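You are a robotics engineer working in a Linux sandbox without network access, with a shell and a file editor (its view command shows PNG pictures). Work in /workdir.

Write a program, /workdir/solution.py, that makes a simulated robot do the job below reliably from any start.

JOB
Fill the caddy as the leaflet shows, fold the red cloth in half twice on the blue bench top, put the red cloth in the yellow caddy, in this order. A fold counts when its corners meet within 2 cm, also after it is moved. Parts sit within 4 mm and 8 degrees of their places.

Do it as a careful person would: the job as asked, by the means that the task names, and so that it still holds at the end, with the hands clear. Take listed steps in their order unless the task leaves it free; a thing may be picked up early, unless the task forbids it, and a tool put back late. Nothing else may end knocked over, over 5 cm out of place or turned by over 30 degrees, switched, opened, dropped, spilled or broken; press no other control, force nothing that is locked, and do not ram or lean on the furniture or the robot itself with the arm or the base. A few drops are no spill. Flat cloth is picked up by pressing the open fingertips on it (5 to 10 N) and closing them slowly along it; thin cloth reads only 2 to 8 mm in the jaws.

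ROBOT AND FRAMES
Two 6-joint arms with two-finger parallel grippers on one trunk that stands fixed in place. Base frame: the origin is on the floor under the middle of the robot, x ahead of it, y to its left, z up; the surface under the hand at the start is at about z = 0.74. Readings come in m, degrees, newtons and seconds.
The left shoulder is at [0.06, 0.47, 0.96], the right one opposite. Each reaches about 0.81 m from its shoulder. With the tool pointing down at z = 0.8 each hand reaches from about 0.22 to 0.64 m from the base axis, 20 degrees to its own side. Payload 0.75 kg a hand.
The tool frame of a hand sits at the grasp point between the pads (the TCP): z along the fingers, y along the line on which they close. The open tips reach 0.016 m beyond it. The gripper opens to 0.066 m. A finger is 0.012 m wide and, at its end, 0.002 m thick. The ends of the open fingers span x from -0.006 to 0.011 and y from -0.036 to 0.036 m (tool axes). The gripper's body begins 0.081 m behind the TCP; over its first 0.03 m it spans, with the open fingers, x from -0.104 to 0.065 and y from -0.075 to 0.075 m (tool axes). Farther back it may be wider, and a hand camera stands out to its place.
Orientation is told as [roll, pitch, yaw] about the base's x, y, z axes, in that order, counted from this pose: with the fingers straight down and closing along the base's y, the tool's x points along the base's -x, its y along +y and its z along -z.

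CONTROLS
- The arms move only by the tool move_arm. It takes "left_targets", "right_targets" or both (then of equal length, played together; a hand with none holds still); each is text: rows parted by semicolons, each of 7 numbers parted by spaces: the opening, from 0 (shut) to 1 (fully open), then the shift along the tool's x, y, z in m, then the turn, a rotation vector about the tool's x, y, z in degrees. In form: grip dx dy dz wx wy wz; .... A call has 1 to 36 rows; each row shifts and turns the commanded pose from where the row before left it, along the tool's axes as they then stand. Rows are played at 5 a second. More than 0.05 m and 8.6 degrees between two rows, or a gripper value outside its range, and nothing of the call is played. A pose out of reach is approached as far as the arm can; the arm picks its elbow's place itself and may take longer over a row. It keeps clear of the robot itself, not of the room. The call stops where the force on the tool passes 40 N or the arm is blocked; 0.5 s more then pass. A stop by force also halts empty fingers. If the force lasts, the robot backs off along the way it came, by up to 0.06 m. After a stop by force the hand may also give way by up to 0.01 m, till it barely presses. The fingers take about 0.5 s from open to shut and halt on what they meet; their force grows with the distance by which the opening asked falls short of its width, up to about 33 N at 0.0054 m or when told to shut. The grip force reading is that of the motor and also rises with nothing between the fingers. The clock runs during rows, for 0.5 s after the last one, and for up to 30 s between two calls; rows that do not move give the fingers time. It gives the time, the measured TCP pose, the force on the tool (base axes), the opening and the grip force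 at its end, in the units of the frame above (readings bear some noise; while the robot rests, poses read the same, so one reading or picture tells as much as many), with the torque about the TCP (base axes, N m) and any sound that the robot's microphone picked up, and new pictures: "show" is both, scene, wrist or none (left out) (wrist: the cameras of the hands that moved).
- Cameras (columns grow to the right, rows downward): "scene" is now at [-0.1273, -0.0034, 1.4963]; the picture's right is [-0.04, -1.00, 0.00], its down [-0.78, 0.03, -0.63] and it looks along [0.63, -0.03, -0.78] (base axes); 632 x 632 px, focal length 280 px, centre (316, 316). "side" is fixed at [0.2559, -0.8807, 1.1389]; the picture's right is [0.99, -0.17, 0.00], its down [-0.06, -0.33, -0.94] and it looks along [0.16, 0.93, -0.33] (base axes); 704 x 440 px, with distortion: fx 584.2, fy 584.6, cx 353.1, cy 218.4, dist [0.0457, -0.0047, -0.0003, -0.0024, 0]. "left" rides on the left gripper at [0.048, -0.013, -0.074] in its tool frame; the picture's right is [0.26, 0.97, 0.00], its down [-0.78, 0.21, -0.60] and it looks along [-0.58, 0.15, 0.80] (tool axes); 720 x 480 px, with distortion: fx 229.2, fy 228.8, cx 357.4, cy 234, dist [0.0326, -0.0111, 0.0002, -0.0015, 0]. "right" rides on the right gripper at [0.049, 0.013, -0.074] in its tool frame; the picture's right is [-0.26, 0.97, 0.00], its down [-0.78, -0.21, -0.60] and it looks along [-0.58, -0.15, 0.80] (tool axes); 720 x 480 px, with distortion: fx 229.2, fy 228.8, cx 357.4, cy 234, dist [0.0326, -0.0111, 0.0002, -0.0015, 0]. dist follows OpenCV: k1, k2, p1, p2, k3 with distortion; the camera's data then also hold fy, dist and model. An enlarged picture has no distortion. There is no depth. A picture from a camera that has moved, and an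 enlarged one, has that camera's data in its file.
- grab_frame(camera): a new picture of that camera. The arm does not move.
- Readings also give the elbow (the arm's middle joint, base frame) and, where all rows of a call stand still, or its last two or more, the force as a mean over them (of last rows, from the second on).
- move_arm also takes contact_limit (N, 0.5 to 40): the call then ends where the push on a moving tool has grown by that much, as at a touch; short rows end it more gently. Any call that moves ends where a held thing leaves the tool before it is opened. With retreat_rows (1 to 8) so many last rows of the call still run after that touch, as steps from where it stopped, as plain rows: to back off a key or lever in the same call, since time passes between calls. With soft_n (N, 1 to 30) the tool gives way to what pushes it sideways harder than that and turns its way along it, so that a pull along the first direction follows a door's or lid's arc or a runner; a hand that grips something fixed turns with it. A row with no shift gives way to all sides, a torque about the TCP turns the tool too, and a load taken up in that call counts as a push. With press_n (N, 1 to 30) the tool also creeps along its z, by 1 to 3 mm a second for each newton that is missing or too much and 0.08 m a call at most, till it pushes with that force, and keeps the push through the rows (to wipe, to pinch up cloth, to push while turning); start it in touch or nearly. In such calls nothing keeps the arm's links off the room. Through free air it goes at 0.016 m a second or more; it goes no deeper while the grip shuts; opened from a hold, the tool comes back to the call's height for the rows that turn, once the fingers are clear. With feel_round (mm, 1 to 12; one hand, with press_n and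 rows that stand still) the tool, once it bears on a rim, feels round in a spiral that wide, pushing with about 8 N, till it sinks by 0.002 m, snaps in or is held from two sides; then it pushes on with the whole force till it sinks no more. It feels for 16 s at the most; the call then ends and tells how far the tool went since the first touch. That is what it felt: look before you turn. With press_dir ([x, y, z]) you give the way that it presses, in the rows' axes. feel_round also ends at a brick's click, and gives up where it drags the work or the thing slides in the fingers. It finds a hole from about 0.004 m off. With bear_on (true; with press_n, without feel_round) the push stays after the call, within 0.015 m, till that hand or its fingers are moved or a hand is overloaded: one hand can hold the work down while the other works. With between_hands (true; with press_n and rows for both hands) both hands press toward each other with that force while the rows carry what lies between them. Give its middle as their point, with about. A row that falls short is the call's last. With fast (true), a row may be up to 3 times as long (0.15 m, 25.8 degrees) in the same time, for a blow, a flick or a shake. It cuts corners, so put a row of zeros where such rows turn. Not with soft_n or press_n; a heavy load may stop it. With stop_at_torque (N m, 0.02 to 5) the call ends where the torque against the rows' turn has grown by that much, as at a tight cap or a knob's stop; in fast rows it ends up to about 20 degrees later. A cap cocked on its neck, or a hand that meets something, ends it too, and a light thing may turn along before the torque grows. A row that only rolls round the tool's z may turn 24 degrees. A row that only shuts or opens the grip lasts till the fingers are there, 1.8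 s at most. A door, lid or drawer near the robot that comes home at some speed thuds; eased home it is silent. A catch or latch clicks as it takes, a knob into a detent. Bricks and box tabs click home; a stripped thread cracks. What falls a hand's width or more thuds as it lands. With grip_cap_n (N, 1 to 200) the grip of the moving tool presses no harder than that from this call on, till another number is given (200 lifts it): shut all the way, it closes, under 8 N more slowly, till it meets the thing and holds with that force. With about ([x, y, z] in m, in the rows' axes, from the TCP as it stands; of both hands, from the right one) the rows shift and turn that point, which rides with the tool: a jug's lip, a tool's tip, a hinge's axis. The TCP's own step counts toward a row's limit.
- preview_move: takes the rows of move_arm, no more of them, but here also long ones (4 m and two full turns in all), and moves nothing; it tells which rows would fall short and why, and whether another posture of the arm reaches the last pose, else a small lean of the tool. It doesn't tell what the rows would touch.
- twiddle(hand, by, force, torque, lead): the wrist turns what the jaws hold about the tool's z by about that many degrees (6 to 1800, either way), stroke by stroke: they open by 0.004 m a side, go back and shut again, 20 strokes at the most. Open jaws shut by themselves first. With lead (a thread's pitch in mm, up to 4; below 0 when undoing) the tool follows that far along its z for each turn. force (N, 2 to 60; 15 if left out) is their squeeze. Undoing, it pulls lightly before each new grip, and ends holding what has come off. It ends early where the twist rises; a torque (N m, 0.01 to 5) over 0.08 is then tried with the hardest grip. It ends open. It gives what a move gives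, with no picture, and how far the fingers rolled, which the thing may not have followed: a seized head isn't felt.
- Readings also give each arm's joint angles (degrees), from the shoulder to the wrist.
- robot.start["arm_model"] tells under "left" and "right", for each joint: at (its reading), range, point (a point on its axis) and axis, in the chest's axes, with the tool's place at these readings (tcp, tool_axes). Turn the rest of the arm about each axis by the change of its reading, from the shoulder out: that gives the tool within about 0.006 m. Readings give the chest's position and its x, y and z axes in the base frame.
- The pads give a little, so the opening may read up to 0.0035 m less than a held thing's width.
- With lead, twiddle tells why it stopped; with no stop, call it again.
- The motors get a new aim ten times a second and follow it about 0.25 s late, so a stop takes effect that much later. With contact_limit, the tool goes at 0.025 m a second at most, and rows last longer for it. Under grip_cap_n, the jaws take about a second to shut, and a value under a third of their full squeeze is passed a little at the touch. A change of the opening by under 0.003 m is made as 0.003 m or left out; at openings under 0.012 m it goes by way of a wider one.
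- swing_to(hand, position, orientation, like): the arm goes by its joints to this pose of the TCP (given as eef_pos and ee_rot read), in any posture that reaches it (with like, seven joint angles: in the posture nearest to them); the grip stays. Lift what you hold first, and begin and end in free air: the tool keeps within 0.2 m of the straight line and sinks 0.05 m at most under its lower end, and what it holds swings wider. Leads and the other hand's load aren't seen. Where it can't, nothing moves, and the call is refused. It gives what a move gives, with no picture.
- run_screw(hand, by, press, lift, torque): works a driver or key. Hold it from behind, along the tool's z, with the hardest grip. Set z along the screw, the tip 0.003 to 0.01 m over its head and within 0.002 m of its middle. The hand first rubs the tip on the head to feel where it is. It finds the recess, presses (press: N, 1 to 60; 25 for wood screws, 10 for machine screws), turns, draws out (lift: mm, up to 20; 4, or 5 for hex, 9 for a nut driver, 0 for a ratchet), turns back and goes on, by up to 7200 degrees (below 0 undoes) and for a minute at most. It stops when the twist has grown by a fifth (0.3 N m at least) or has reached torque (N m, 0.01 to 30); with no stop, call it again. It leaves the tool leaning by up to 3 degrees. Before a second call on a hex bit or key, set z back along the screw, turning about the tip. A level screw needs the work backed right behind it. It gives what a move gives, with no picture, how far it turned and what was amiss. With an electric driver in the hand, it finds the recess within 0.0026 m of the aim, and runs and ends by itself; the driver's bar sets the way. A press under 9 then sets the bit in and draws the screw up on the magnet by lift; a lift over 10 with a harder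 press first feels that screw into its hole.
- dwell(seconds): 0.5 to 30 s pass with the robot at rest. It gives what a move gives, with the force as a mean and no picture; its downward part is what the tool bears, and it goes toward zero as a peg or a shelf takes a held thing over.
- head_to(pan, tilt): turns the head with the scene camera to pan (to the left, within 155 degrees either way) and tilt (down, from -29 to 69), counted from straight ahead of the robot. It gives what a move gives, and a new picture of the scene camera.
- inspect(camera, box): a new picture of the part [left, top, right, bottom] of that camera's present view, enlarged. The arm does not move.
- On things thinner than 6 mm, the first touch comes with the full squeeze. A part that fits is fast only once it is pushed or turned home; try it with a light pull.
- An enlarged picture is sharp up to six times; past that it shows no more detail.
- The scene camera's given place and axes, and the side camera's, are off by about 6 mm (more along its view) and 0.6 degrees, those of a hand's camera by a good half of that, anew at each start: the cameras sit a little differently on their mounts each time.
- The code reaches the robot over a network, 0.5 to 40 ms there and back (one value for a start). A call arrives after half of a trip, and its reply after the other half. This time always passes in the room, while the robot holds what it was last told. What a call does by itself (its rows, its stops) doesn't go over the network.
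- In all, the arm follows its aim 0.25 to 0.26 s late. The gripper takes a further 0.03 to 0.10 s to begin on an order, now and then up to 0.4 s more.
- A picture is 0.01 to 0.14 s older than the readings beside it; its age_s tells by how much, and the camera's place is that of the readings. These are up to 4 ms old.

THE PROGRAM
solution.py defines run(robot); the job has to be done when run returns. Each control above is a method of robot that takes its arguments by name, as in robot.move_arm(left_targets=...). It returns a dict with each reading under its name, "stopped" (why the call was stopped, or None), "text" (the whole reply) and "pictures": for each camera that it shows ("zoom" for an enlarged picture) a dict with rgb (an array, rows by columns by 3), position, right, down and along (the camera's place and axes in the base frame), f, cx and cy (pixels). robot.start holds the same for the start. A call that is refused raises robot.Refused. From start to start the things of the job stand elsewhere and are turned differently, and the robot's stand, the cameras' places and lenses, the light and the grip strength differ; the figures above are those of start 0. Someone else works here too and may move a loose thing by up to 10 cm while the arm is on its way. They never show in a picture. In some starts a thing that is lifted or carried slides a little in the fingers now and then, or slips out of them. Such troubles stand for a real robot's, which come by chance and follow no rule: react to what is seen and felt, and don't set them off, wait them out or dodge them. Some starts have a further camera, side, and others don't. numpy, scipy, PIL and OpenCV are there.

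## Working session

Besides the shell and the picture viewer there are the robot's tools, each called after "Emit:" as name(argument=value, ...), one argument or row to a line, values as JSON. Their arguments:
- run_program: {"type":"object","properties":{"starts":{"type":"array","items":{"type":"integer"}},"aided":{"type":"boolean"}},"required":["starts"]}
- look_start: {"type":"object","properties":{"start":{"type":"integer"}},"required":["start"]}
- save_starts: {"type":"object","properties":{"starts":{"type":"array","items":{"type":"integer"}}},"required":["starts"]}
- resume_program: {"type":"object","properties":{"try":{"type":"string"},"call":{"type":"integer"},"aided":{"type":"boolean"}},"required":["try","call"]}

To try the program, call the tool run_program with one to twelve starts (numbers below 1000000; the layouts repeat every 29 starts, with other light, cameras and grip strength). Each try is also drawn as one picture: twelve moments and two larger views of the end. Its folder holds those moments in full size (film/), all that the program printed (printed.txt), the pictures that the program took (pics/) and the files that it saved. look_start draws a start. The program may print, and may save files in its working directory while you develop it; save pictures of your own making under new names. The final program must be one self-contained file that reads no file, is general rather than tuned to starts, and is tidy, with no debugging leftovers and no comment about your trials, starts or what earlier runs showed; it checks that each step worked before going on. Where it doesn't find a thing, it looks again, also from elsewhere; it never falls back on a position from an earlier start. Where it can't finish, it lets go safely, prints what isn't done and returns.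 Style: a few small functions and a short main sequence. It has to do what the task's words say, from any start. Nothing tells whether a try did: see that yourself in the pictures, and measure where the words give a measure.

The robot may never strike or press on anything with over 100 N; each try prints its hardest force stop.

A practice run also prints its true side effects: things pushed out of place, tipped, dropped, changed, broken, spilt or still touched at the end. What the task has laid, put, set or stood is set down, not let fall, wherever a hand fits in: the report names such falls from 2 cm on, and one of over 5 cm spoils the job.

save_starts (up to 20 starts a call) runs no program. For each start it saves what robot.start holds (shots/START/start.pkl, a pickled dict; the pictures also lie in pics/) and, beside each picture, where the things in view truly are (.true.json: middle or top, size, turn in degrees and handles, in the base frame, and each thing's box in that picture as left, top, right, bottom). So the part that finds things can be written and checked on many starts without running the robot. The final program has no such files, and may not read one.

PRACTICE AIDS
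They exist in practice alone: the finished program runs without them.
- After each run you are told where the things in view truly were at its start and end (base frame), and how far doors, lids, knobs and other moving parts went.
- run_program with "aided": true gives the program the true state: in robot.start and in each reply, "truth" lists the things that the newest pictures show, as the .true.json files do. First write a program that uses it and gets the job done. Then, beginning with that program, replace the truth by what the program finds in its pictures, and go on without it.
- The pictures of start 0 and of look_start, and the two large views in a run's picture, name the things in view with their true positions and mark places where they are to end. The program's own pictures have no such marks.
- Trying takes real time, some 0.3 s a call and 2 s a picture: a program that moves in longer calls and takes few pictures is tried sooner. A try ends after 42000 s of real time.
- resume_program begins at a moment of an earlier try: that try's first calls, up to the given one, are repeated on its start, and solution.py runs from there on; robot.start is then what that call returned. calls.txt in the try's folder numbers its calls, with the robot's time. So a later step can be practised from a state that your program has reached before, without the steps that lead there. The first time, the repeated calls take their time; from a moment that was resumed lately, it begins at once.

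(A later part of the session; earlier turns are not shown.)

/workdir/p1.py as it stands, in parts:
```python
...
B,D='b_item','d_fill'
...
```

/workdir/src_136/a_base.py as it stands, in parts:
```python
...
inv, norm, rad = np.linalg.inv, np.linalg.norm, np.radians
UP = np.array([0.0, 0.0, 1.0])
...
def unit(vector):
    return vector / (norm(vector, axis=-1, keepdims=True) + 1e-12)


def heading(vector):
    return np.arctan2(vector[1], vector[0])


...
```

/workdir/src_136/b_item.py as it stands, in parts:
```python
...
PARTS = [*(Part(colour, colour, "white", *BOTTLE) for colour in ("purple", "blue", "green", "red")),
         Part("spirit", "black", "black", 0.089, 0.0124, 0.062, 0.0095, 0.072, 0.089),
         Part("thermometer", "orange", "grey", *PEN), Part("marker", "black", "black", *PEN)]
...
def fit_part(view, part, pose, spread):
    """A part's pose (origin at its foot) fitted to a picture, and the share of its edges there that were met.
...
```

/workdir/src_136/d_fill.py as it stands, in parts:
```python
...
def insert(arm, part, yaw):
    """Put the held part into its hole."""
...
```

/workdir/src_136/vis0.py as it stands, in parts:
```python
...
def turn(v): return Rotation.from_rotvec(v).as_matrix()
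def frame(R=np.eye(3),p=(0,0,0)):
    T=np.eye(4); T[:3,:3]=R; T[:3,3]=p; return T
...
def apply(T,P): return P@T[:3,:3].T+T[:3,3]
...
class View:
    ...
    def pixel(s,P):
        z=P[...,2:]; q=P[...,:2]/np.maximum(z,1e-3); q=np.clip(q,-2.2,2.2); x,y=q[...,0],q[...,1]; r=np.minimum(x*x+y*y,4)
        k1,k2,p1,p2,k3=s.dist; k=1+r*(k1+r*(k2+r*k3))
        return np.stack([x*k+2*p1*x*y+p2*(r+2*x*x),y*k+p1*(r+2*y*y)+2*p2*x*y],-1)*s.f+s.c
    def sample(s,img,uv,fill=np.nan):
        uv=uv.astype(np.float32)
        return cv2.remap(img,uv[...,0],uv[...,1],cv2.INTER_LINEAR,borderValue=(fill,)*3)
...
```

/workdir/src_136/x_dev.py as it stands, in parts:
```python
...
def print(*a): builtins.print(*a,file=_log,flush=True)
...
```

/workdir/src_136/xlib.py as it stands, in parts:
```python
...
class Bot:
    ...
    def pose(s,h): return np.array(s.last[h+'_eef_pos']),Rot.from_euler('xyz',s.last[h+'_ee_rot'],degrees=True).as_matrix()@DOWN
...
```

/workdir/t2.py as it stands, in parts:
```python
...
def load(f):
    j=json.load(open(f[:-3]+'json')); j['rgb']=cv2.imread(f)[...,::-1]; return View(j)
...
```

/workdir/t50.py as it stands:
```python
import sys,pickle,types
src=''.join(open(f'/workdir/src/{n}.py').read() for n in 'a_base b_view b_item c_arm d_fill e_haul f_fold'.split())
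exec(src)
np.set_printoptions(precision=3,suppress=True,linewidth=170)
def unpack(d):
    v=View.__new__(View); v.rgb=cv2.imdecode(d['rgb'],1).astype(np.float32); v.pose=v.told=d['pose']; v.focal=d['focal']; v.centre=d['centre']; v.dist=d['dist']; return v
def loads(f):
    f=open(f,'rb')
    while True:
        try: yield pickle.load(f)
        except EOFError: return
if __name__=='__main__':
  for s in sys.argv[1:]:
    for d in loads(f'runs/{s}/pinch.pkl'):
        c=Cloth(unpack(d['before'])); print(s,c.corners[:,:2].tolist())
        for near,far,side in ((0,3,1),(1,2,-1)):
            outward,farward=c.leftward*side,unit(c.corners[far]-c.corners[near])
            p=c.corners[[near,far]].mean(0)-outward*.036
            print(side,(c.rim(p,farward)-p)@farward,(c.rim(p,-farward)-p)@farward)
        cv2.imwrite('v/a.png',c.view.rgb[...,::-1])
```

```bash
cd /workdir && for r in 129 130 131 132 133 134 135 136 137; do n=$(ls -d runs/${r}_* | wc -l); echo "== $r ($n)"; if [ $n -gt 5 ]; then python3 sm.py $r 2>/dev/null | sed -E 's/\{[^}]*\}//g' | cut -c1-260; fi; done
```

```text
== 129 (1)
== 130 (12)
0 L0  <ped in row 1 (right hand): the force on the to>  <ped in row 1 (right hand): the force on the to> ~pu1 <spirit is no longer there> <spirit is no longer there> <spirit is no longer there>
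1 L1 ~bl90 ~bl90 ~bl1  <ped in row 2 (right hand): the force on the to> ~bl0  <ped in row 3 (right hand): the force on the to> ~bl0  <ped in row 2 (right hand): the force on the to> ~bl0 ~th90  <ped in row 1 (right hand): the force on the to>  <ped in row 1 (r
2 L2 
3 L3 ~re1 %re+  <ped in row 1 (right hand): the force on the to>
5 L5 ~bl90 ~bl1 %bl+
6 L6 
7 L7 ~re90 <right arm has no posture for [ 0.51 -0.34  0.9> <right arm has no posture for [ 0.51 -0.34  0.9> <right arm has no posture for [ 0.51 -0.33  0.9> <right arm has no posture for [ 0.51 -0.34  0.9> <right arm has no posture for [ 0.51 -0.34  0.9>
8 L8 
9 L9  <ped in row 1 (right hand): the force on the to> ~sp91 ~sp2
10 L10 <green is no longer there> <green is no longer there> <green is no longer there> ~gr89 <green is no longer there> <green is no longer there> <green is no longer there>  <ped in row 1 (right hand): the force on the to>  <ped in row 1 (right hand): the fo
11 L11 ~re90 ~re0  <ped in row 3 (right hand): the force on the to> ~re1  <ped in row 3 (right hand): the force on the to> ~re0  <ped in row 3 (right hand): the force on the to> ~re0 %re-  <ped in row 3 (right hand): the force on the to> ~re0 <marker is no lon
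12 L12 <fingers missed the purple> <fingers missed the purple> <fingers missed the purple> <fingers missed the purple> <fingers missed the purple> <fingers missed the purple> <fingers missed the purple> ~sp91  <ped in row 3 (right hand): the force on the to>
== 131 (12)
0 L0 
1 L1 
2 L2 
3 L3 
5 L5 
6 L6 
7 L7 
8 L8 
9 L9 
10 L10 
11 L11 
12 L12 
== 132 (2)
== 133 (10)
2 L2 ~gr90 ~gr2 <rm can pick up the fallen marker> <rm can pick up the fallen marker> <rm can pick up the fallen marker> <rm can pick up the fallen marker>
3 L3 ~re90 ~re2 %re+  <ped in row 3 (right hand): the force on the to>  <ped in row 3 (right hand): the force on the to>  <ped in row 3 (right hand): the force on the to>  <ped in row 3 (right hand): the force on the to>
5 L5 ~bl90 ~bl0 %bl+ ~ma178 %ma- ~ma177 <marker isn't seen in the fingers> <fingers missed the marker> <marker is no longer there> ~ma179 %ma- %ma- %ma- %ma- ~ma176 <marker doesn't go into its hole>
6 L6  <ped in row 5 (right hand): the held thing left> ~gr1 ~sp2
7 L7 ~th89  <ped in row 6 (right hand): the held thing left> <thermometer is no longer there> <thermometer is no longer there> <thermometer is no longer there>
8 L8 ~pu1 <marker is no longer there> <rm can pick up the fallen marker> <fingers missed the marker> <fingers missed the marker>
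9 L9 ~bl90  <ped in row 6 (right hand): the held thing left> ~bl1 <nd has fallen short of its aim> <nd has fallen short of its aim> <nd has fallen short of its aim> <nd has fallen short of its aim>
10 L10 ~gr90 ~gr1 <thermometer is no longer there> <thermometer is no longer there> <thermometer is no longer there> <thermometer is no longer there>
11 L11 ~re1 %re+ <marker is no longer there> ~ma89 ~ma2
12 L12 ~pu90 ~pu8 
== 134 (12)
236 L4 ~pu0 %re+ ~th1 ~ma1 FILL@420 <fingers don't get hold of the cloth's middle> <fingers don't get hold of the cloth's middle> <fingers don't get hold of the cloth's middle> Stopped, because the step 'first fold' doesn't work
240 L8 ~th1 %th- ~ma1 FILL@402   Q-10/-3 f1:13/10 d[2,1] f2:11 2h turn:12 hang:15 laid:15 in:13 bay:13 3h  <ped in row 2 (right hand): the force on the to> 1h  <ped in row 1 (right hand): the force on the to> 1h  <ped in row 4 (right hand): the force on the to
241 L9 %bl+ ~ma1 FILL@338  Q-8/-2 f1:14/11 d[-3,-2] f2:17 4h turn:16 hang:13 laid:14 in:12 bay:12 2h bay:11 The job is done.
242 L10 ~th2 ~ma1 FILL@373  Q0/0 f1:18/18 d[0,3] f2:18 2h turn:18 hang:14 laid:15 in:14 bay:14 2h bay:16 The job is done.
243 L11 ~th1 ~ma0 FILL@371  Q0/6 f1:12/12 d[2,3] f2:11 2h turn:12 hang:12 laid:13 in:11 bay:11 1h Stopped, because the caddy isn't seen
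244 L12 FILL@304  Q2/0 f1:17/14 d[-3,-6] f2:22 1h turn:22 hang:24 laid:24 in:20 bay:20 1h bay:20 The job is done.
245 L13 ~th1 ~ma1 FILL@365  Q2/5 f1:10/10 d[-1,4] f2:14 2h turn:11 hang:9 laid:9 in:9 bay:9 3h bay:12 The job is done.
246 L14 %sp+ ~ma2 FILL@338  Q5/8 f1:11/12 d[2,-1] f2:13 2h turn:12 hang:15 laid:15 in:14 bay:14 1h bay:14 The job is done.
247 L15 ~ma1 FILL@326   Q-11/-6 f1:12/10 d[3,-1] f2:12 1h turn:10 hang:12 laid:11 in:10 bay:10 1h bay:12 The job is done.
248 L16 FILL@307  Q10/7 f1:14/11 d[7,2] f2:14 2h turn:13 hang:14 laid:15 in:11 bay:11 2h bay:10 The job is done.
249 L17 ~th0 ~ma1 %ma+ FILL@361  Q3/5 f1:10/10 d[0,3] f2:10 2h turn:9 hang:11 laid:12 in:9 bay:9 2h bay:13 The job is done.
250 L18 %re+ ~th2  <ped in row 7 (right hand): the held thing left> ~ma0 FILL@412  Q2/-2 f1:15/16 d[-4,-1] f2:18 2h turn:18 hang:19 laid:17 in:15 bay:15 2h bay:15 The job is done.
== 135 (1)
== 136 (12)
240 L8 ~th1 ~ma1 FILL@370  Q-8/-2 f1:14/12 d[2,3] f2:14 2h turn:13 hang:11 laid:11 in:13 bay:13 3h bay:14 The job is done.
243 L11 ~th1 ~ma2 FILL@366  Q0/3 f1:14/11 d[2,7] f2:15 2h turn:14 hang:11 laid:11 in:12 bay:12 2h bay:13 The job is done.
251 L19 %sp+ ~ma3 FILL@334   <ped in row 1 (right hand): the force on the to>   Q-7/-3  Q-4/0 f1:17/14 d[-4,-7] f2:20 3h turn:19 hang:22 laid:22 in:20 bay:20 3h bay:22 The job is done.
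252 L20 ~th2 ~ma1 FILL@369 Q-5/-2 f1:15/18 d[2,0] f2:17 3h turn:18 hang:17 laid:17 in:14 bay:14 2h bay:12 The job is done.
253 L21 FILL@295  Q-2/-1 f1:13/13 d[3,-2] f2:13 1h turn:13 hang:15 laid:15 in:11 bay:11 1h bay:9 The job is done.
254 L22 %sp+ ~th1 ~ma0 %ma+ FILL@351  Q-4/-3 f1:11/10 d[2,-2] f2:13 4h turn:11 hang:14 laid:14 in:10 bay:10 2h bay:13 The job is done.
255 L23 %re+ ~th1 ~ma2 FILL@379   Q-3/0 f1:13/12 d[0,-9] f2:22 1h turn:21 hang:23 laid:22 in:19 bay:19 1h bay:18 The job is done.
256 L24 ~th1 ~ma1 FILL@381  Q-18/-4 f1:11/9 d[2,1] f2:10 1h turn:10 hang:11 laid:11 in:9 bay:9 2h bay:11 The job is done.
257 L25 ~th0 ~ma0 %ma+ FILL@375 Q0/0 f1:14/13 d[-19,86] f2:180 2h turn:182 hang:175 laid:145 in:162 bay:162 2h bay:166 The job is done.
258 L26 %pu+ %bl+ %re+ ~th1 %th- %th- %th- %th+ ~ma1 %ma+ FILL@507   Q-3/3 f1:13/11 d[0,10] f2:35 1h turn:25 hang:13 laid:12 in:12 bay:12 1h bay:12 The job is done.
259 L27 ~th1 ~ma0 FILL@383 Q-11/3 f1:13/9 d[-1,2] f2:10 3h turn:10 hang:13 laid:14 in:10 bay:10 3h bay:10 The job is done.
260 L28 %re+ FILL@299  Q29/-5 f1:36/7 d[-14,-3] f2:36 2h turn:36 hang:35 laid:34 in:37 bay:37 3h <fingers missed the caddy's wall> 1h bay:34 The job is done.
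== 137 (12)
261 L0 ~th1 ~ma1 FILL@378  Q-1/1 f1:14/14 d[-3,3] f2:13 2h turn:13 hang:14 laid:16 in:21 bay:21 3h bay:18 The job is done.
262 L1 ~th1 ~ma1 FILL@362  Q-3/-4 f1:14/12 d[-1,0] f2:12 3h turn:12 hang:14 laid:15 in:10 bay:10 3h bay:12 The job is done.
263 L2 %re+ %ma+ FILL@319  Q-6/-2 f1:11/10 d[1,-1] f2:12 2h turn:11 hang:12 laid:12 in:8 bay:8 1h bay:10 The job is done.
264 L3 %re+ ~th2 ~ma1 FILL@389  Q4/9 f1:13/10 d[-1,-1] f2:14 2h turn:12 hang:15 laid:14 <nd has fallen short of its aim> bay:13 2h bay:16 The job is done.
266 L5 %gr+ %re- %re+ %th- %th- %th- %ma- FILL@481  Q8/2 f1:12/10 d[1,1] f2:11 1h turn:11 hang:15 laid:15 in:11 bay:11 2h bay:11 The job is done.
267 L6 %re+ ~th2 ~ma1 %ma- FILL@391  Q3/1 f1:12/12 d[-2,2] f2:12 1h turn:13 hang:12 laid:12 in:17 bay:17 1h bay:14 The job is done.
268 L7 FILL@308  Q2/3 f1:12/11 d[1,5] f2:15 2h turn:15 hang:13 laid:14 in:15 bay:15 1h bay:15 The job is done.
269 L8 %pu+ %sp- ~th2 ~ma1 FILL@402  Q-5/-5 f1:12/10 d[-3,-1] f2:11 2h turn:12 hang:16 laid:15 in:9 bay:9 3h bay:9 The job is done.
270 L9 ~ma1 FILL@340   Q-5/-2 f1:14/15 d[1,-2] f2:15 3h turn:14 hang:15 laid:14 in:13 bay:13 2h bay:13 The job is done.
271 L10 %sp+ ~th2 <nd has fallen short of its aim> <thermometer is no longer there> <thermometer is no longer there> <nd has fallen short of its aim> ~ma1 <thermometer is no longer there> Stopped, because not in its hole: thermometer
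272 L11 %re+ %sp- %sp- %sp- %sp- ~sp1 <spirit doesn't go into its hole> %sp+ ~th1 ~ma0 FILL@559  Q0/1 f1:13/11 d[-3,1] f2:14 2h turn:12 hang:13 laid:12 in:9 bay:9 2h bay:10 The job is done.
273 L12 %th- %th- %th- %ma- FILL@435   Q-6/-5 f1:13/14 d[1,0] f2:14 1h turn:14 hang:16 laid:14 in:14 bay:14 1h bay:15 The job is done.
```

```bash
cd /workdir && cat st9.py; python3 st9.py 2>&1 | tail -30; cat t70.py; grep -n -A60 "take thermometer" runs/137_start266/log.txt | grep -v "  low" | cut -c1-200 | head -60
```

```text
import glob,re,collections,numpy as np
C=collections.defaultdict(list)
for d in sorted(glob.glob('runs/1[1-9][0-9]_*/log.txt')):
    n=d.split('/')[1]
    if n[:3] not in '115 117 121 134 136 137 138 139 140 141 142': continue
    L=open(d).read().split('\n'); cur=collections.defaultdict(str); tilt={}
    for l in L:
        if l.startswith('plan'): t=re.findall(r'\[ *(-?\d+)',l)[1]; side=l.split()[1][0]
        if l.startswith('left '): p=l.split()[1]; cur[p]+='.' if float(l.split()[2])<12 else 'x%.1f'%float(l.split()[2]); tilt[p]=side+t
        if l.startswith('felt-in'): cur[p]+='+' if float(l.split()[2])<12 else '-'
    for p in cur: C[p if p in ('spirit','thermometer','marker') else 'bottle'].append((cur[p],n[:3]+'/'+n[9:],tilt[p],p))
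for k,v in C.items():
    print(k,len(v),dict(collections.Counter(x[2] for x in v)),'\n  ',[f'{x[1]} {x[3][:2]} {x[2]} {x[0]}' for x in v if x[0]!='.'])
bottle 287 {'r10': 10, 'r0': 254, 'r5': 12, 'r20': 3, 'r25': 4, 'r15': 3, 'r30': 1} 
   ['115/147 re r10 x35.9+', '115/150 bl r0 x30.6+', '115/150 re r20 x16.5+', '115/159 bl r0 x26.7+', '115/163 re r0 x26.8+', '115/172 bl r0 x26.8+', '117/157 re r0 x27.0+', '117/176 pu r10 x27.5+', '117/176 re r15 x14.0+', '117/177 re r15 x20.8+', '117/179 gr r5 x15.1+', '117/179 re r20 x26.7+', '117/180 re r0 x26.7+', '117/187 gr r0 x26.3+', '121/188 gr r0 x25.9+', '121/201 bl r0 x26.5+', '121/201 gr r0 x27.8+', '121/212 re r0 x26.0+', '121/216 pu r0 x18.0+', '121/223 pu r0 x26.8+', '134/236 re r5 x17.8+', '134/241 bl r0 x27.4+', '134/250 re r0 x30.4+', '136/255 re r0 x22.6+', '136/258 pu r5 x27.1+', '136/258 bl r0 x31.1+', '136/258 re r0 x26.7+', '136/260 re r0 x28.2+', '137/263 re r10 x28.4+', '137/264 re r15 x21.5+', '137/266 gr r10 x26.8+', '137/266 re r20 x29.8-x16.5+', '137/267 re r0 x22.4+', '137/269 pu r0 x26.1+', '137/272 re r5 x16.9+']
spirit 71 {'r0': 60, 'r15': 2, 'r20': 4, 'r25': 2, 'r30': 1, 'r10': 1, 'r5': 1} 
   ['115/150 sp r0 x27.7+', '115/159 sp r0 x26.8+', '115/162 sp r15 x28.5-.', '115/172 sp r0 x28.4-.', '117/162 sp r15 x28.5-.', '117/187 sp r20 x28.1+', '121/188 sp r0 x28.0+', '121/213 sp r0 x26.3+', '134/246 sp r0 x27.4+', '136/251 sp r0 x27.6+', '136/254 sp r0 x27.4+', '137/269 sp r0 x28.6-.', '137/271 sp r0 x29.5+', '137/272 sp r0 x27.3-x27.8-x27.7-x27.8-x26.5+']
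thermometer 70 {'r15': 7, 'r20': 13, 'r30': 8, 'r25': 5, 'r0': 36, 'r10': 1} 
   ['115/157 th r20 x31.0-x30.2-x30.9-.', '115/160 th r25 x29.3+', '117/162 th r0 x30.5-.', '117/177 th r0 x32.7-.', '117/182 th r0 x30.2-x23.0+', '117/187 th r10 x41.3-x30.3+', '121/216 th r15 x18.7+', '134/240 th r0 x29.8-.', '136/258 th r15 x30.0-x28.9-x28.9-x12.1+', '137/266 th r20 x31.1-x28.5-x30.4-.', '137/273 th r25 x30.5-x31.0-x30.1-.']
marker 70 {'r25': 6, 'r20': 6, 'r30': 7, 'r0': 47, 'r5': 3, 'r10': 1} 
   ['115/152 ma r30 x32.8-x34.7-.', '117/157 ma r25 x30.6+', '117/182 ma r0 x30.1+', '117/187 ma r5 x35.7+', '121/214 ma r0 x32.4+', '121/223 ma r0 x29.7+', '121/224 ma r20 x30.9-.', '134/249 ma r0 x30.4+', '136/254 ma r0 x30.4+', '136/257 ma r0 x20.9+', '136/258 ma r20 x18.6+', '137/263 ma r25 x29.3+', '137/266 ma r20 x28.3-.', '137/267 ma r0 x33.6-.', '137/273 ma r30 x28.9-.']
from t50 import *
tiles=[]
for spec in sys.argv[1:]:
    n,k,idx=spec.split(':'); part=[p for p in PARTS if p.name.startswith(k)][0]
    H=[d for d in loads(f'runs/{n}/d.pkl') if d['tag']=='held' and d['k']==part.name and norm((d['fit']-seat(d['caddy'],part))[:2,3])<.012]
    d=H[int(idx)]; v=unpack(d); eye,_,met=fit_caddy(v,d['caddy']); im=v.rgb.astype(np.uint8)[...,::-1].copy(); K=3
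    im=cv2.resize(im,None,fx=K,fy=K,interpolation=cv2.INTER_CUBIC)
    e,_=caddy_edges(apply(inv(d['caddy']),eye[:3,3])); P=v.pixel(apply(d['caddy'],e),eye)[0]
    for p,m in zip(P,met):
        if np.isfinite(p).all(): cv2.circle(im,tuple(((p+.5)*K).astype(int)),2,(255,0,0) if m else (0,0,255),-1)
    for p in v.pixel(apply(d['fit'],part_edges(part,apply(inv(d['fit']),v.pose[:3,3]))))[0]: cv2.circle(im,tuple(((p+.5)*K).astype(int)),1,(0,255,0),-1)
    c=(v.pixel(d['fit'][:3,3])*K).astype(int)+[0,40]; t=cv2.getRectSubPix(im,(480,480),tuple(c.astype(float))); tiles.append(t); print(spec,len(H),d['truth'].get('tilt'),v.rgb.shape,v.focal)
while len(tiles)%3: tiles.append(tiles[0]*0)
cv2.imwrite('v/a.png',np.vstack([np.hstack(tiles[i:i+3]) for i in range(0,len(tiles),3)]))
182:take thermometer right 0.74 [ 0.4  0.2  3.1  0.6 -0.7  0. ]
183-shut r t 279.8 [ 0.544 -0.055  0.864] [ 2.   0.8  1.1  0.  -0.4 -0.3] F [-15.7, -15.0, -0.5] gap 0.0148 22.0
184-held 1 0.71 0.36 [ 2.4  0.8 -1.   0.8 -1.3 -0. ] [16.8  0.1  0.9  0.7 -8.9  0. ] foot [ 41.6   0.3 109. ] cap [4.8 0.1 1.1]
185-hole 141 [-0.9 -0.2 -0.  -0.1  0.1  0. ] [1.6 0.8 0.3]
186-held 1 0.76 0.74 [-0.3 -0.   0.6  0.2 -0.2  0. ] [-0.2 -0.   0.3  0.1 -0.   0. ] foot [ 41.6   0.4 108.4] cap [5.4 0.2 0.3]
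187-hole 141 [-0.3  0.3  0.7 -0.3  0.3  0. ] [-0.   0.1 -0.5]
188-held 0 0.78 0.74 [-0.2 -0.   0.7  0.2 -0.4  0. ] [-0.   0.1 -0.2 -0.   0.2  0. ] foot [ 41.6   0.6 107.6] cap [ 6.2  0.4 -0.7]
189-hole 120 [-0.8 -0.4 -0.6 -0.1  0.1  0. ] [-0.4 -0.1  1. ]
207-left thermometer 31.1
208-TEXT 320.2 the right tool went since the first touch: [-0.0004, -0.0057, -0.0075]
209-felt-in thermometer 23.4
210-held 4 0.64 0.34 [-1.6  5.7  5.8  2.7  1.5 -0. ] [ 24.    2.3   8.1   1.3 -11.4   0. ] foot [ 37.5   5.9 103.7] cap [ 2.4 -0.6 -4.6]
211-hole 145 [-0.6  0.2  0.2 -0.3  0.3 -0. ] [ 0.5  0.4 -0.5]
212-held 3 0.73 0.72 [ 0.   0.2  0.4  0.3 -0.2  0. ] [ 3.8  2.2  0.9  1.5 -2.4  0. ] foot [ 37.2   6.  103.3] cap [ 2.8 -0.6 -5.2]
213-hole 146 [-0.5 -0.3 -0.2 -0.2  0.1 -0. ] [-0.7  0.   0.2]
214-held 3 0.81 0.59 [ 0.9  0.8  0.5  0.6 -0.7  0. ] [ -0.3   0.1 -16.2   0.4  -0.5  -0. ] foot [ 36.2   5.9 103.6] cap [ 2.9 -0.5 -5.3]
215-hole 123 [-1.  -0.3 -0.6 -0.2  0.  -0.1] [ 0.1 -0.2  0.2]
231-left thermometer 28.5
232-TEXT 354.7 the right tool went since the first touch: [0.0007, -0.0025, -0.0065]
233-felt-in thermometer 21.9
234-held 5 0.62 0.74 [ 2.8 -2.   6.9 -0.8 -2.1  0. ] [ 3.8 -1.5  7.4 -0.4 -3.   0. ] foot [34.5  2.2 97.5] cap [  1.6  -0.3 -11.6]
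235-hole 151 [-1.1  0.4  0.1 -0.3  0.3  0. ] [ 1.1 -0.2 -0.4]
236-held 3 0.77 0.75 [ 1.2  0.2  0.   0.1 -0.7 -0. ] [ 4.6  2.   0.6  1.3 -2.7  0. ] foot [32.3  1.3 97.6] cap [  2.1  -0.1 -12.3]
237-hole 147 [-0.4  0.   0.5 -0.3  0.3 -0. ] [-0.5  0.4 -0.3]
238-held 2 0.77 0.78 [ 3.1  1.6  0.3  1.  -1.8  0. ] [ 3.2  1.7  0.7  1.2 -2.1  0. ] foot [28.9  0.5 98.3] cap [  2.5  -0.  -12.7]
239-hole 133 [-0.4  0.2  0.9 -0.4  0.4  0.1] [ 0.2 -0.1 -0.3]
```

```bash
cd /workdir && cat t50.py && python3 t70.py 137_start266:th:2 137_start266:th:5 137_start266:th:8 137_start272:sp:2 137_start272:sp:5 137_start272:sp:8 136_start258:th:2 136_start258:th:5 137_start273:th:2
```

```text
import sys,pickle,types
src=''.join(open(f'/workdir/src/{n}.py').read() for n in 'a_base b_view b_item c_arm d_fill e_haul f_fold'.split())
exec(src)
np.set_printoptions(precision=3,suppress=True,linewidth=170)
def unpack(d):
    v=View.__new__(View); v.rgb=cv2.imdecode(d['rgb'],1).astype(np.float32); v.pose=v.told=d['pose']; v.focal=d['focal']; v.centre=d['centre']; v.dist=d['dist']; return v
def loads(f):
    f=open(f,'rb')
    while True:
        try: yield pickle.load(f)
        except EOFError: return
if __name__=='__main__':
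  for s in sys.argv[1:]:
    for d in loads(f'runs/{s}/pinch.pkl'):
        c=Cloth(unpack(d['before'])); print(s,c.corners[:,:2].tolist())
        for near,far,side in ((0,3,1),(1,2,-1)):
            outward,farward=c.leftward*side,unit(c.corners[far]-c.corners[near])
            p=c.corners[[near,far]].mean(0)-outward*.036
            print(side,(c.rim(p,farward)-p)@farward,(c.rim(p,-farward)-p)@farward)
        cv2.imwrite('v/a.png',c.view.rgb[...,::-1])
137_start266:th:2 12 0 (482, 720, 3) [395.6 395.6]
137_start266:th:5 12 3 (482, 720, 3) [376.2 376.2]
137_start266:th:8 12 2 (482, 720, 3) [354.9 354.9]
137_start272:sp:2 15 2 (482, 720, 3) [448. 448.]
137_start272:sp:5 15 2 (482, 720, 3) [441.1 441.1]
137_start272:sp:8 15 3 (482, 720, 3) [441.1 441.1]
136_start258:th:2 11 0 (482, 720, 3) [374.3 374.3]
136_start258:th:5 11 7 (482, 720, 3) [365.5 365.5]
137_start273:th:2 12 1 (482, 720, 3) [397.6 397.6]
```

View /workdir/v/a.png

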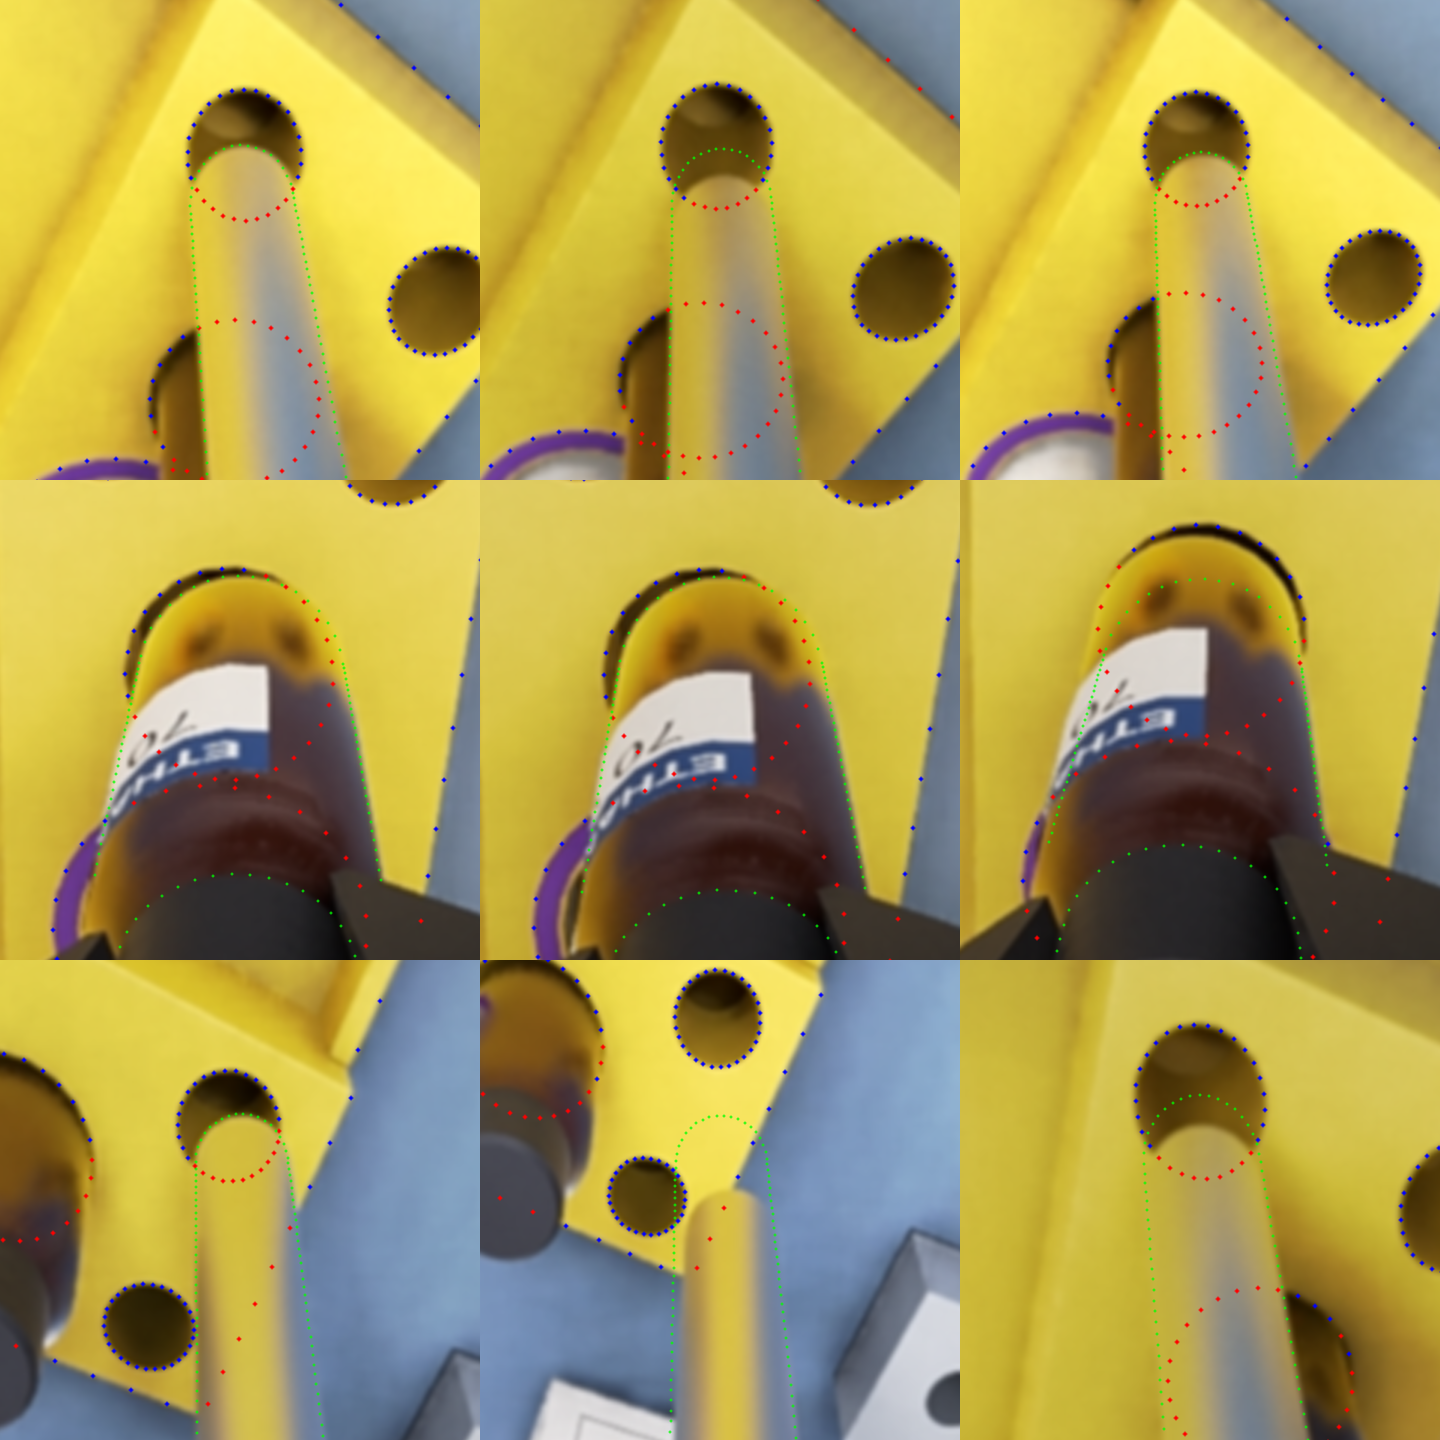

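```bash
cd /workdir && nproc && cat > t80.py <<'EOF'
# collect held sequences (3 sightings before each lowering into a hole)
from t50 import *
import glob,re
out=[]
for f in sorted(glob.glob('runs/1[23][14679]_*/d.pkl')):
    n=f.split('/')[1]
    if n[:3] not in '121 134 136 137': continue
    H=[d for d in loads(f) if d['tag']=='held']; i=0; cur=[]
    for l in open(f'runs/{n}/log.txt'):
        if l.startswith('held '): cur.append(H[i]); i+=1
        elif l.startswith('left '):
            if len(cur)>=3: out.append(dict(n=n,k=l.split()[1],left=float(l.split()[2]),seq=cur[-3:]))
            cur=[]
        elif l.startswith(('stood','plan')): cur=[]
pickle.dump(out,open('heldseq.pkl','wb')); print(len(out),sum(o['left']>12 for o in out))
EOF
python3 t80.py
```

```text
2
355 57
```

```bash
cd /workdir && cat > t81.py <<'EOF'
from t50 import *
import time
S=pickle.load(open('heldseq.pkl','rb'))
S=[s for i,s in enumerate(S) if s['left']>12 or i%5==0]
part_of={p.name:p for p in PARTS}
base=part_edges
def heavy(part,eye):
    e=base(part,eye); foot=np.abs(e[0,:,2]-0.001)<1e-6
    return np.concatenate([e,e[:,foot][:,1:],e[:,foot]],1)
def old(v,part,g):
    a=fit_part(v,part,g,(0.004, 0.004, 0.004, 0.03, 0.03)); b=fit_part(v,part,g,(0.008, 0.008, 0.02, 0.25, 0.25))
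    return b if b[1]>a[1]+.12 else a
def stage(v,part,a):
    spin=frame(turn(UP*heading(apply(inv(a[0]),v.pose[:3,3]))))
    c=fit_part(v,part,a[0]@spin,(0.002,0.001,0.004,0.008,0.14))
    return c[0]@inv(spin),c[1]
R=[]
half=int(sys.argv[1])
for s in S[half::2]:
    part=part_of[s['k']]; r=dict(n=s['n'],k=s['k'],left=s['left'])
    held0=inv(s['seq'][0]['hand'])@s['seq'][0]['guess']
    for name,E in (('b',base),('h',heavy)):
        part_edges=E; import t50; t50.part_edges=E
        A=[];B=[]
        for d in s['seq']:
            v=unpack(d); a=old(v,part,d['hand']@held0); c=stage(v,part,a)
            A.append((inv(d['hand'])@a[0],a[1])); B.append((inv(d['hand'])@c[0],c[1]))
        r[name]=A; r[name+'2']=B
    R.append(r)
pickle.dump(R,open(f't81_{half}.pkl','wb'))
EOF
time (python3 t81.py 0 & python3 t81.py 1; wait)
cat > t82.py <<'EOF'
from t50 import *
R=[r for h in (0,1) for r in pickle.load(open(f't81_{h}.pkl','rb'))]
for kind in ('bottle','spirit','thermometer','marker'):
    Q=[r for r in R if (r['k'] if r['k'] in ('spirit','thermometer','marker') else 'bottle')==kind]
    for m in ('b','b2','h','h2'):
        sp=np.array([sorted(norm(a[0][:3,3]-b[0][:3,3]) for a,b in itertools.combinations(r[m],2)) for r in Q])*1e3
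        print(kind,len(Q),m,'closest pair',np.percentile(sp[:,0],[50,90,100]).round(1),'widest',np.percentile(sp[:,2],[50,75,90,100]).round(1),'share',np.mean([[a[1] for a in r[m]] for r in Q],0).round(3))
EOF
python3 t82.py
```

```text
bottle 61 b closest pair [0.1 0.2 0.4] widest [0.2 0.3 0.5 7.2] share [0.891 0.89  0.877]
bottle 61 b2 closest pair [0.1 0.2 0.4] widest [0.3 0.4 0.6 7.5] share [0.89  0.891 0.87 ]
bottle 61 h closest pair [0.1 0.2 0.3] widest [0.2 0.3 0.4 0.6] share [0.913 0.912 0.906]
bottle 61 h2 closest pair [0.1 0.2 0.4] widest [0.2 0.4 0.7 3.5] share [0.913 0.91  0.891]
spirit 20 b closest pair [0.3 0.7 1. ] widest [0.7 2.7 3.4 5.4] share [0.738 0.724 0.741]
spirit 20 b2 closest pair [0.4 1.1 2.2] widest [2.3 3.1 4.7 5.6] share [0.7   0.695 0.715]
spirit 20 h closest pair [0.2 0.4 0.8] widest [ 0.6  2.4  3.6 10. ] share [0.705 0.739 0.766]
spirit 20 h2 closest pair [0.7 3.1 7.1] widest [ 3.4  6.2  8.8 14.6] share [0.655 0.66  0.727]
thermometer 23 b closest pair [0.2 0.4 1.4] widest [0.5 2.  3.8 6.8] share [0.782 0.781 0.756]
thermometer 23 b2 closest pair [0.3 2.7 5. ] widest [ 5.2  9.2 11.5 14.4] share [0.805 0.791 0.728]
thermometer 23 h closest pair [0.2 4.3 7.8] widest [ 3.   6.7 15.  46.7] share [0.787 0.769 0.758]
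thermometer 23 h2 closest pair [ 3.   6.6 14.3] widest [ 9.4 12.2 16.5 54.7] share [0.772 0.738 0.705]
marker 17 b closest pair [0.2 0.4 1.5] widest [0.5 0.8 1.5 8.7] share [0.824 0.839 0.802]
marker 17 b2 closest pair [0.5 1.1 2.5] widest [1.2 1.9 4.8 5.1] share [0.838 0.809 0.768]
marker 17 h closest pair [0.2 0.5 0.7] widest [0.7 1.6 2.6 2.9] share [0.84  0.856 0.783]
marker 17 h2 closest pair [0.3 2.  2.8] widest [3.4 4.9 6.3 8.2] share [0.83  0.831 0.743]
real	5m32.163s
user	8m25.001s
sys	0m15.504s
```

```bash
cd /workdir && cat > t83.py <<'EOF'
from t50 import *
import t50,copy
S=pickle.load(open('heldseq.pkl','rb'))
S=[s for i,s in enumerate(S) if s['k'] in ('spirit','thermometer','marker') or s['left']>12]
part_of={p.name:p for p in PARTS}
def contrast(a,b):
    a,b=(x.reshape(*x.shape[:-1],-1,3) for x in (a,b))
    c=norm(a-b,axis=-1)/(0.0125*(a+b).mean(-1)+2)
    return np.expm1(np.log1p(c).mean(-1))
t50.contrast=contrast
def joint(seq):
    V=[unpack(d) for d in seq]
    for v,d in zip(V,seq): v.pose=inv(d['hand'])@v.pose
    v=V[-1]; rays=np.insert((np.indices(v.rgb.shape[:2])[::-1].transpose(1,2,0)-v.centre)/v.focal,2,1,-1)
    v.rgb=np.concatenate([v.rgb]+[sample(o.rgb,o.pixel(apply(v.pose,rays))) for o in V[:-1]],2)
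    return v
if __name__=='__main__':
  R=[]; half=int(sys.argv[1])
  for i,s in list(enumerate(S))[half::2]:
    part=part_of[s['k']]; v=joint(s['seq'])
    sg=[inv(d['hand'])@d['fit'] for d in s['seq'][::-1]]+[inv(s['seq'][0]['hand'])@s['seq'][0]['guess']]
    med=min(sg,key=lambda h:sum(norm((h-o)[:3,3]) for o in sg))
    R.append(dict(i=i,med=med,a=fit_part(v,part,med,(0.001,0.001,0.001,0.008,0.008)),b=fit_part(v,part,med,(0.003,0.003,0.006,0.07,0.07))))
  pickle.dump(R,open(f't83_{half}.pkl','wb'))
EOF
time (python3 t83.py 0 & python3 t83.py 1; wait)
cat > t84.py <<'EOF'
from t83 import *
R=sorted([r for h in (0,1) for r in pickle.load(open(f't83_{h}.pkl','rb'))],key=lambda r:r['i']); tiles=[]
for r in R:
    s=S[r['i']]; best=r['b'] if r['b'][1]>r['a'][1]+.01 else r['a']; d=(best[0]-r['med'])[:3,3]; v=unpack(s['seq'][-1]); v.pose=inv(s['seq'][-1]['hand'])@v.pose
    los=unit(r['med'][:3,3]-v.pose[:3,3]); d=d-los*(d@los)
    if norm(d)>.0008:
        print(len(tiles),s['n'],s['k'],s['left'],(d*1e3).round(1),round(r['a'][1],2),round(r['b'][1],2)); part=part_of[s['k']]
        K=2; im=cv2.resize(v.rgb.astype(np.uint8)[...,::-1].copy(),None,fx=K,fy=K,interpolation=cv2.INTER_CUBIC)
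        for pose,col in ((r['med'],(0,0,255)),(best[0],(0,255,0))):
            for p in v.pixel(apply(pose,part_edges(part,apply(inv(pose),v.pose[:3,3]))))[0]: cv2.circle(im,tuple(((p+.5)*K).astype(int)),1,col,-1)
        tiles.append(cv2.getRectSubPix(im,(240,240),tuple((v.pixel(r['med'][:3,3])*K).astype(float))))
while len(tiles)%6: tiles.append(tiles[0]*0)
cv2.imwrite('v/a.png',np.vstack([np.hstack(tiles[i:i+6]) for i in range(0,len(tiles),6)])); print(len(R))
EOF
python3 t84.py
```

```text
0 121_start216 spirit 0.9 [-0.8 -0.3 -0. ] 0.7 0.72
1 121_start224 spirit -0.5 [-1.8 -0.6 -0.5] 0.71 0.79
2 134_start236 spirit 0.1 [-4.5 -1.6 -0.1] 0.72 0.78
3 134_start243 spirit -0.5 [ 1.7 -0.   0.5] 0.67 0.71
4 134_start244 spirit 0.5 [-1.9 -0.3 -0.5] 0.75 0.78
5 134_start248 spirit -0.1 [-2.9 -1.1 -0.9] 0.68 0.78
6 134_start249 spirit -0.6 [-2.4 -0.6 -0.5] 0.62 0.75
7 136_start256 spirit 0.7 [-3.3 -1.3 -0.5] 0.61 0.75
8 136_start258 thermometer 28.9 [-4.5 -1.2 -0.6] 0.72 0.79
9 136_start258 thermometer 28.9 [-2.8 -0.3 -0.4] 0.61 0.7
10 137_start264 spirit 0.6 [-3.2 -0.1 -1. ] 0.68 0.75
11 137_start266 thermometer 28.5 [1.  0.4 0.1] 0.76 0.73
12 137_start266 thermometer 30.4 [0.9 0.3 0.1] 0.84 0.84
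13 137_start267 marker 33.6 [-1.7 -0.7 -0.5] 0.71 0.9
14 137_start267 marker 4.5 [9.6 0.7 2.2] 0.47 0.84
15 137_start269 spirit 28.6 [2.2 0.7 0.7] 0.73 0.76
16 137_start272 spirit 27.3 [2.6 0.4 0.9] 0.64 0.75
17 137_start272 spirit 27.8 [3.2 0.1 1. ] 0.69 0.77
18 137_start272 spirit 27.7 [4.7 0.5 1.6] 0.64 0.77
19 137_start272 spirit 27.8 [4.3 0.  1.4] 0.65 0.75
20 137_start272 spirit 26.5 [-1.4 -0.2 -0.5] 0.62 0.67
21 137_start273 thermometer 31.0 [-0.9 -0.1  0. ] 0.78 0.79
22 137_start273 thermometer 30.1 [-1.6 -0.4 -0. ] 0.77 0.79
23 137_start273 thermometer 2.1 [5.1 0.9 0.1] 0.72 0.79
184
real	1m19.880s
user	1m51.933s
sys	0m4.677s
```

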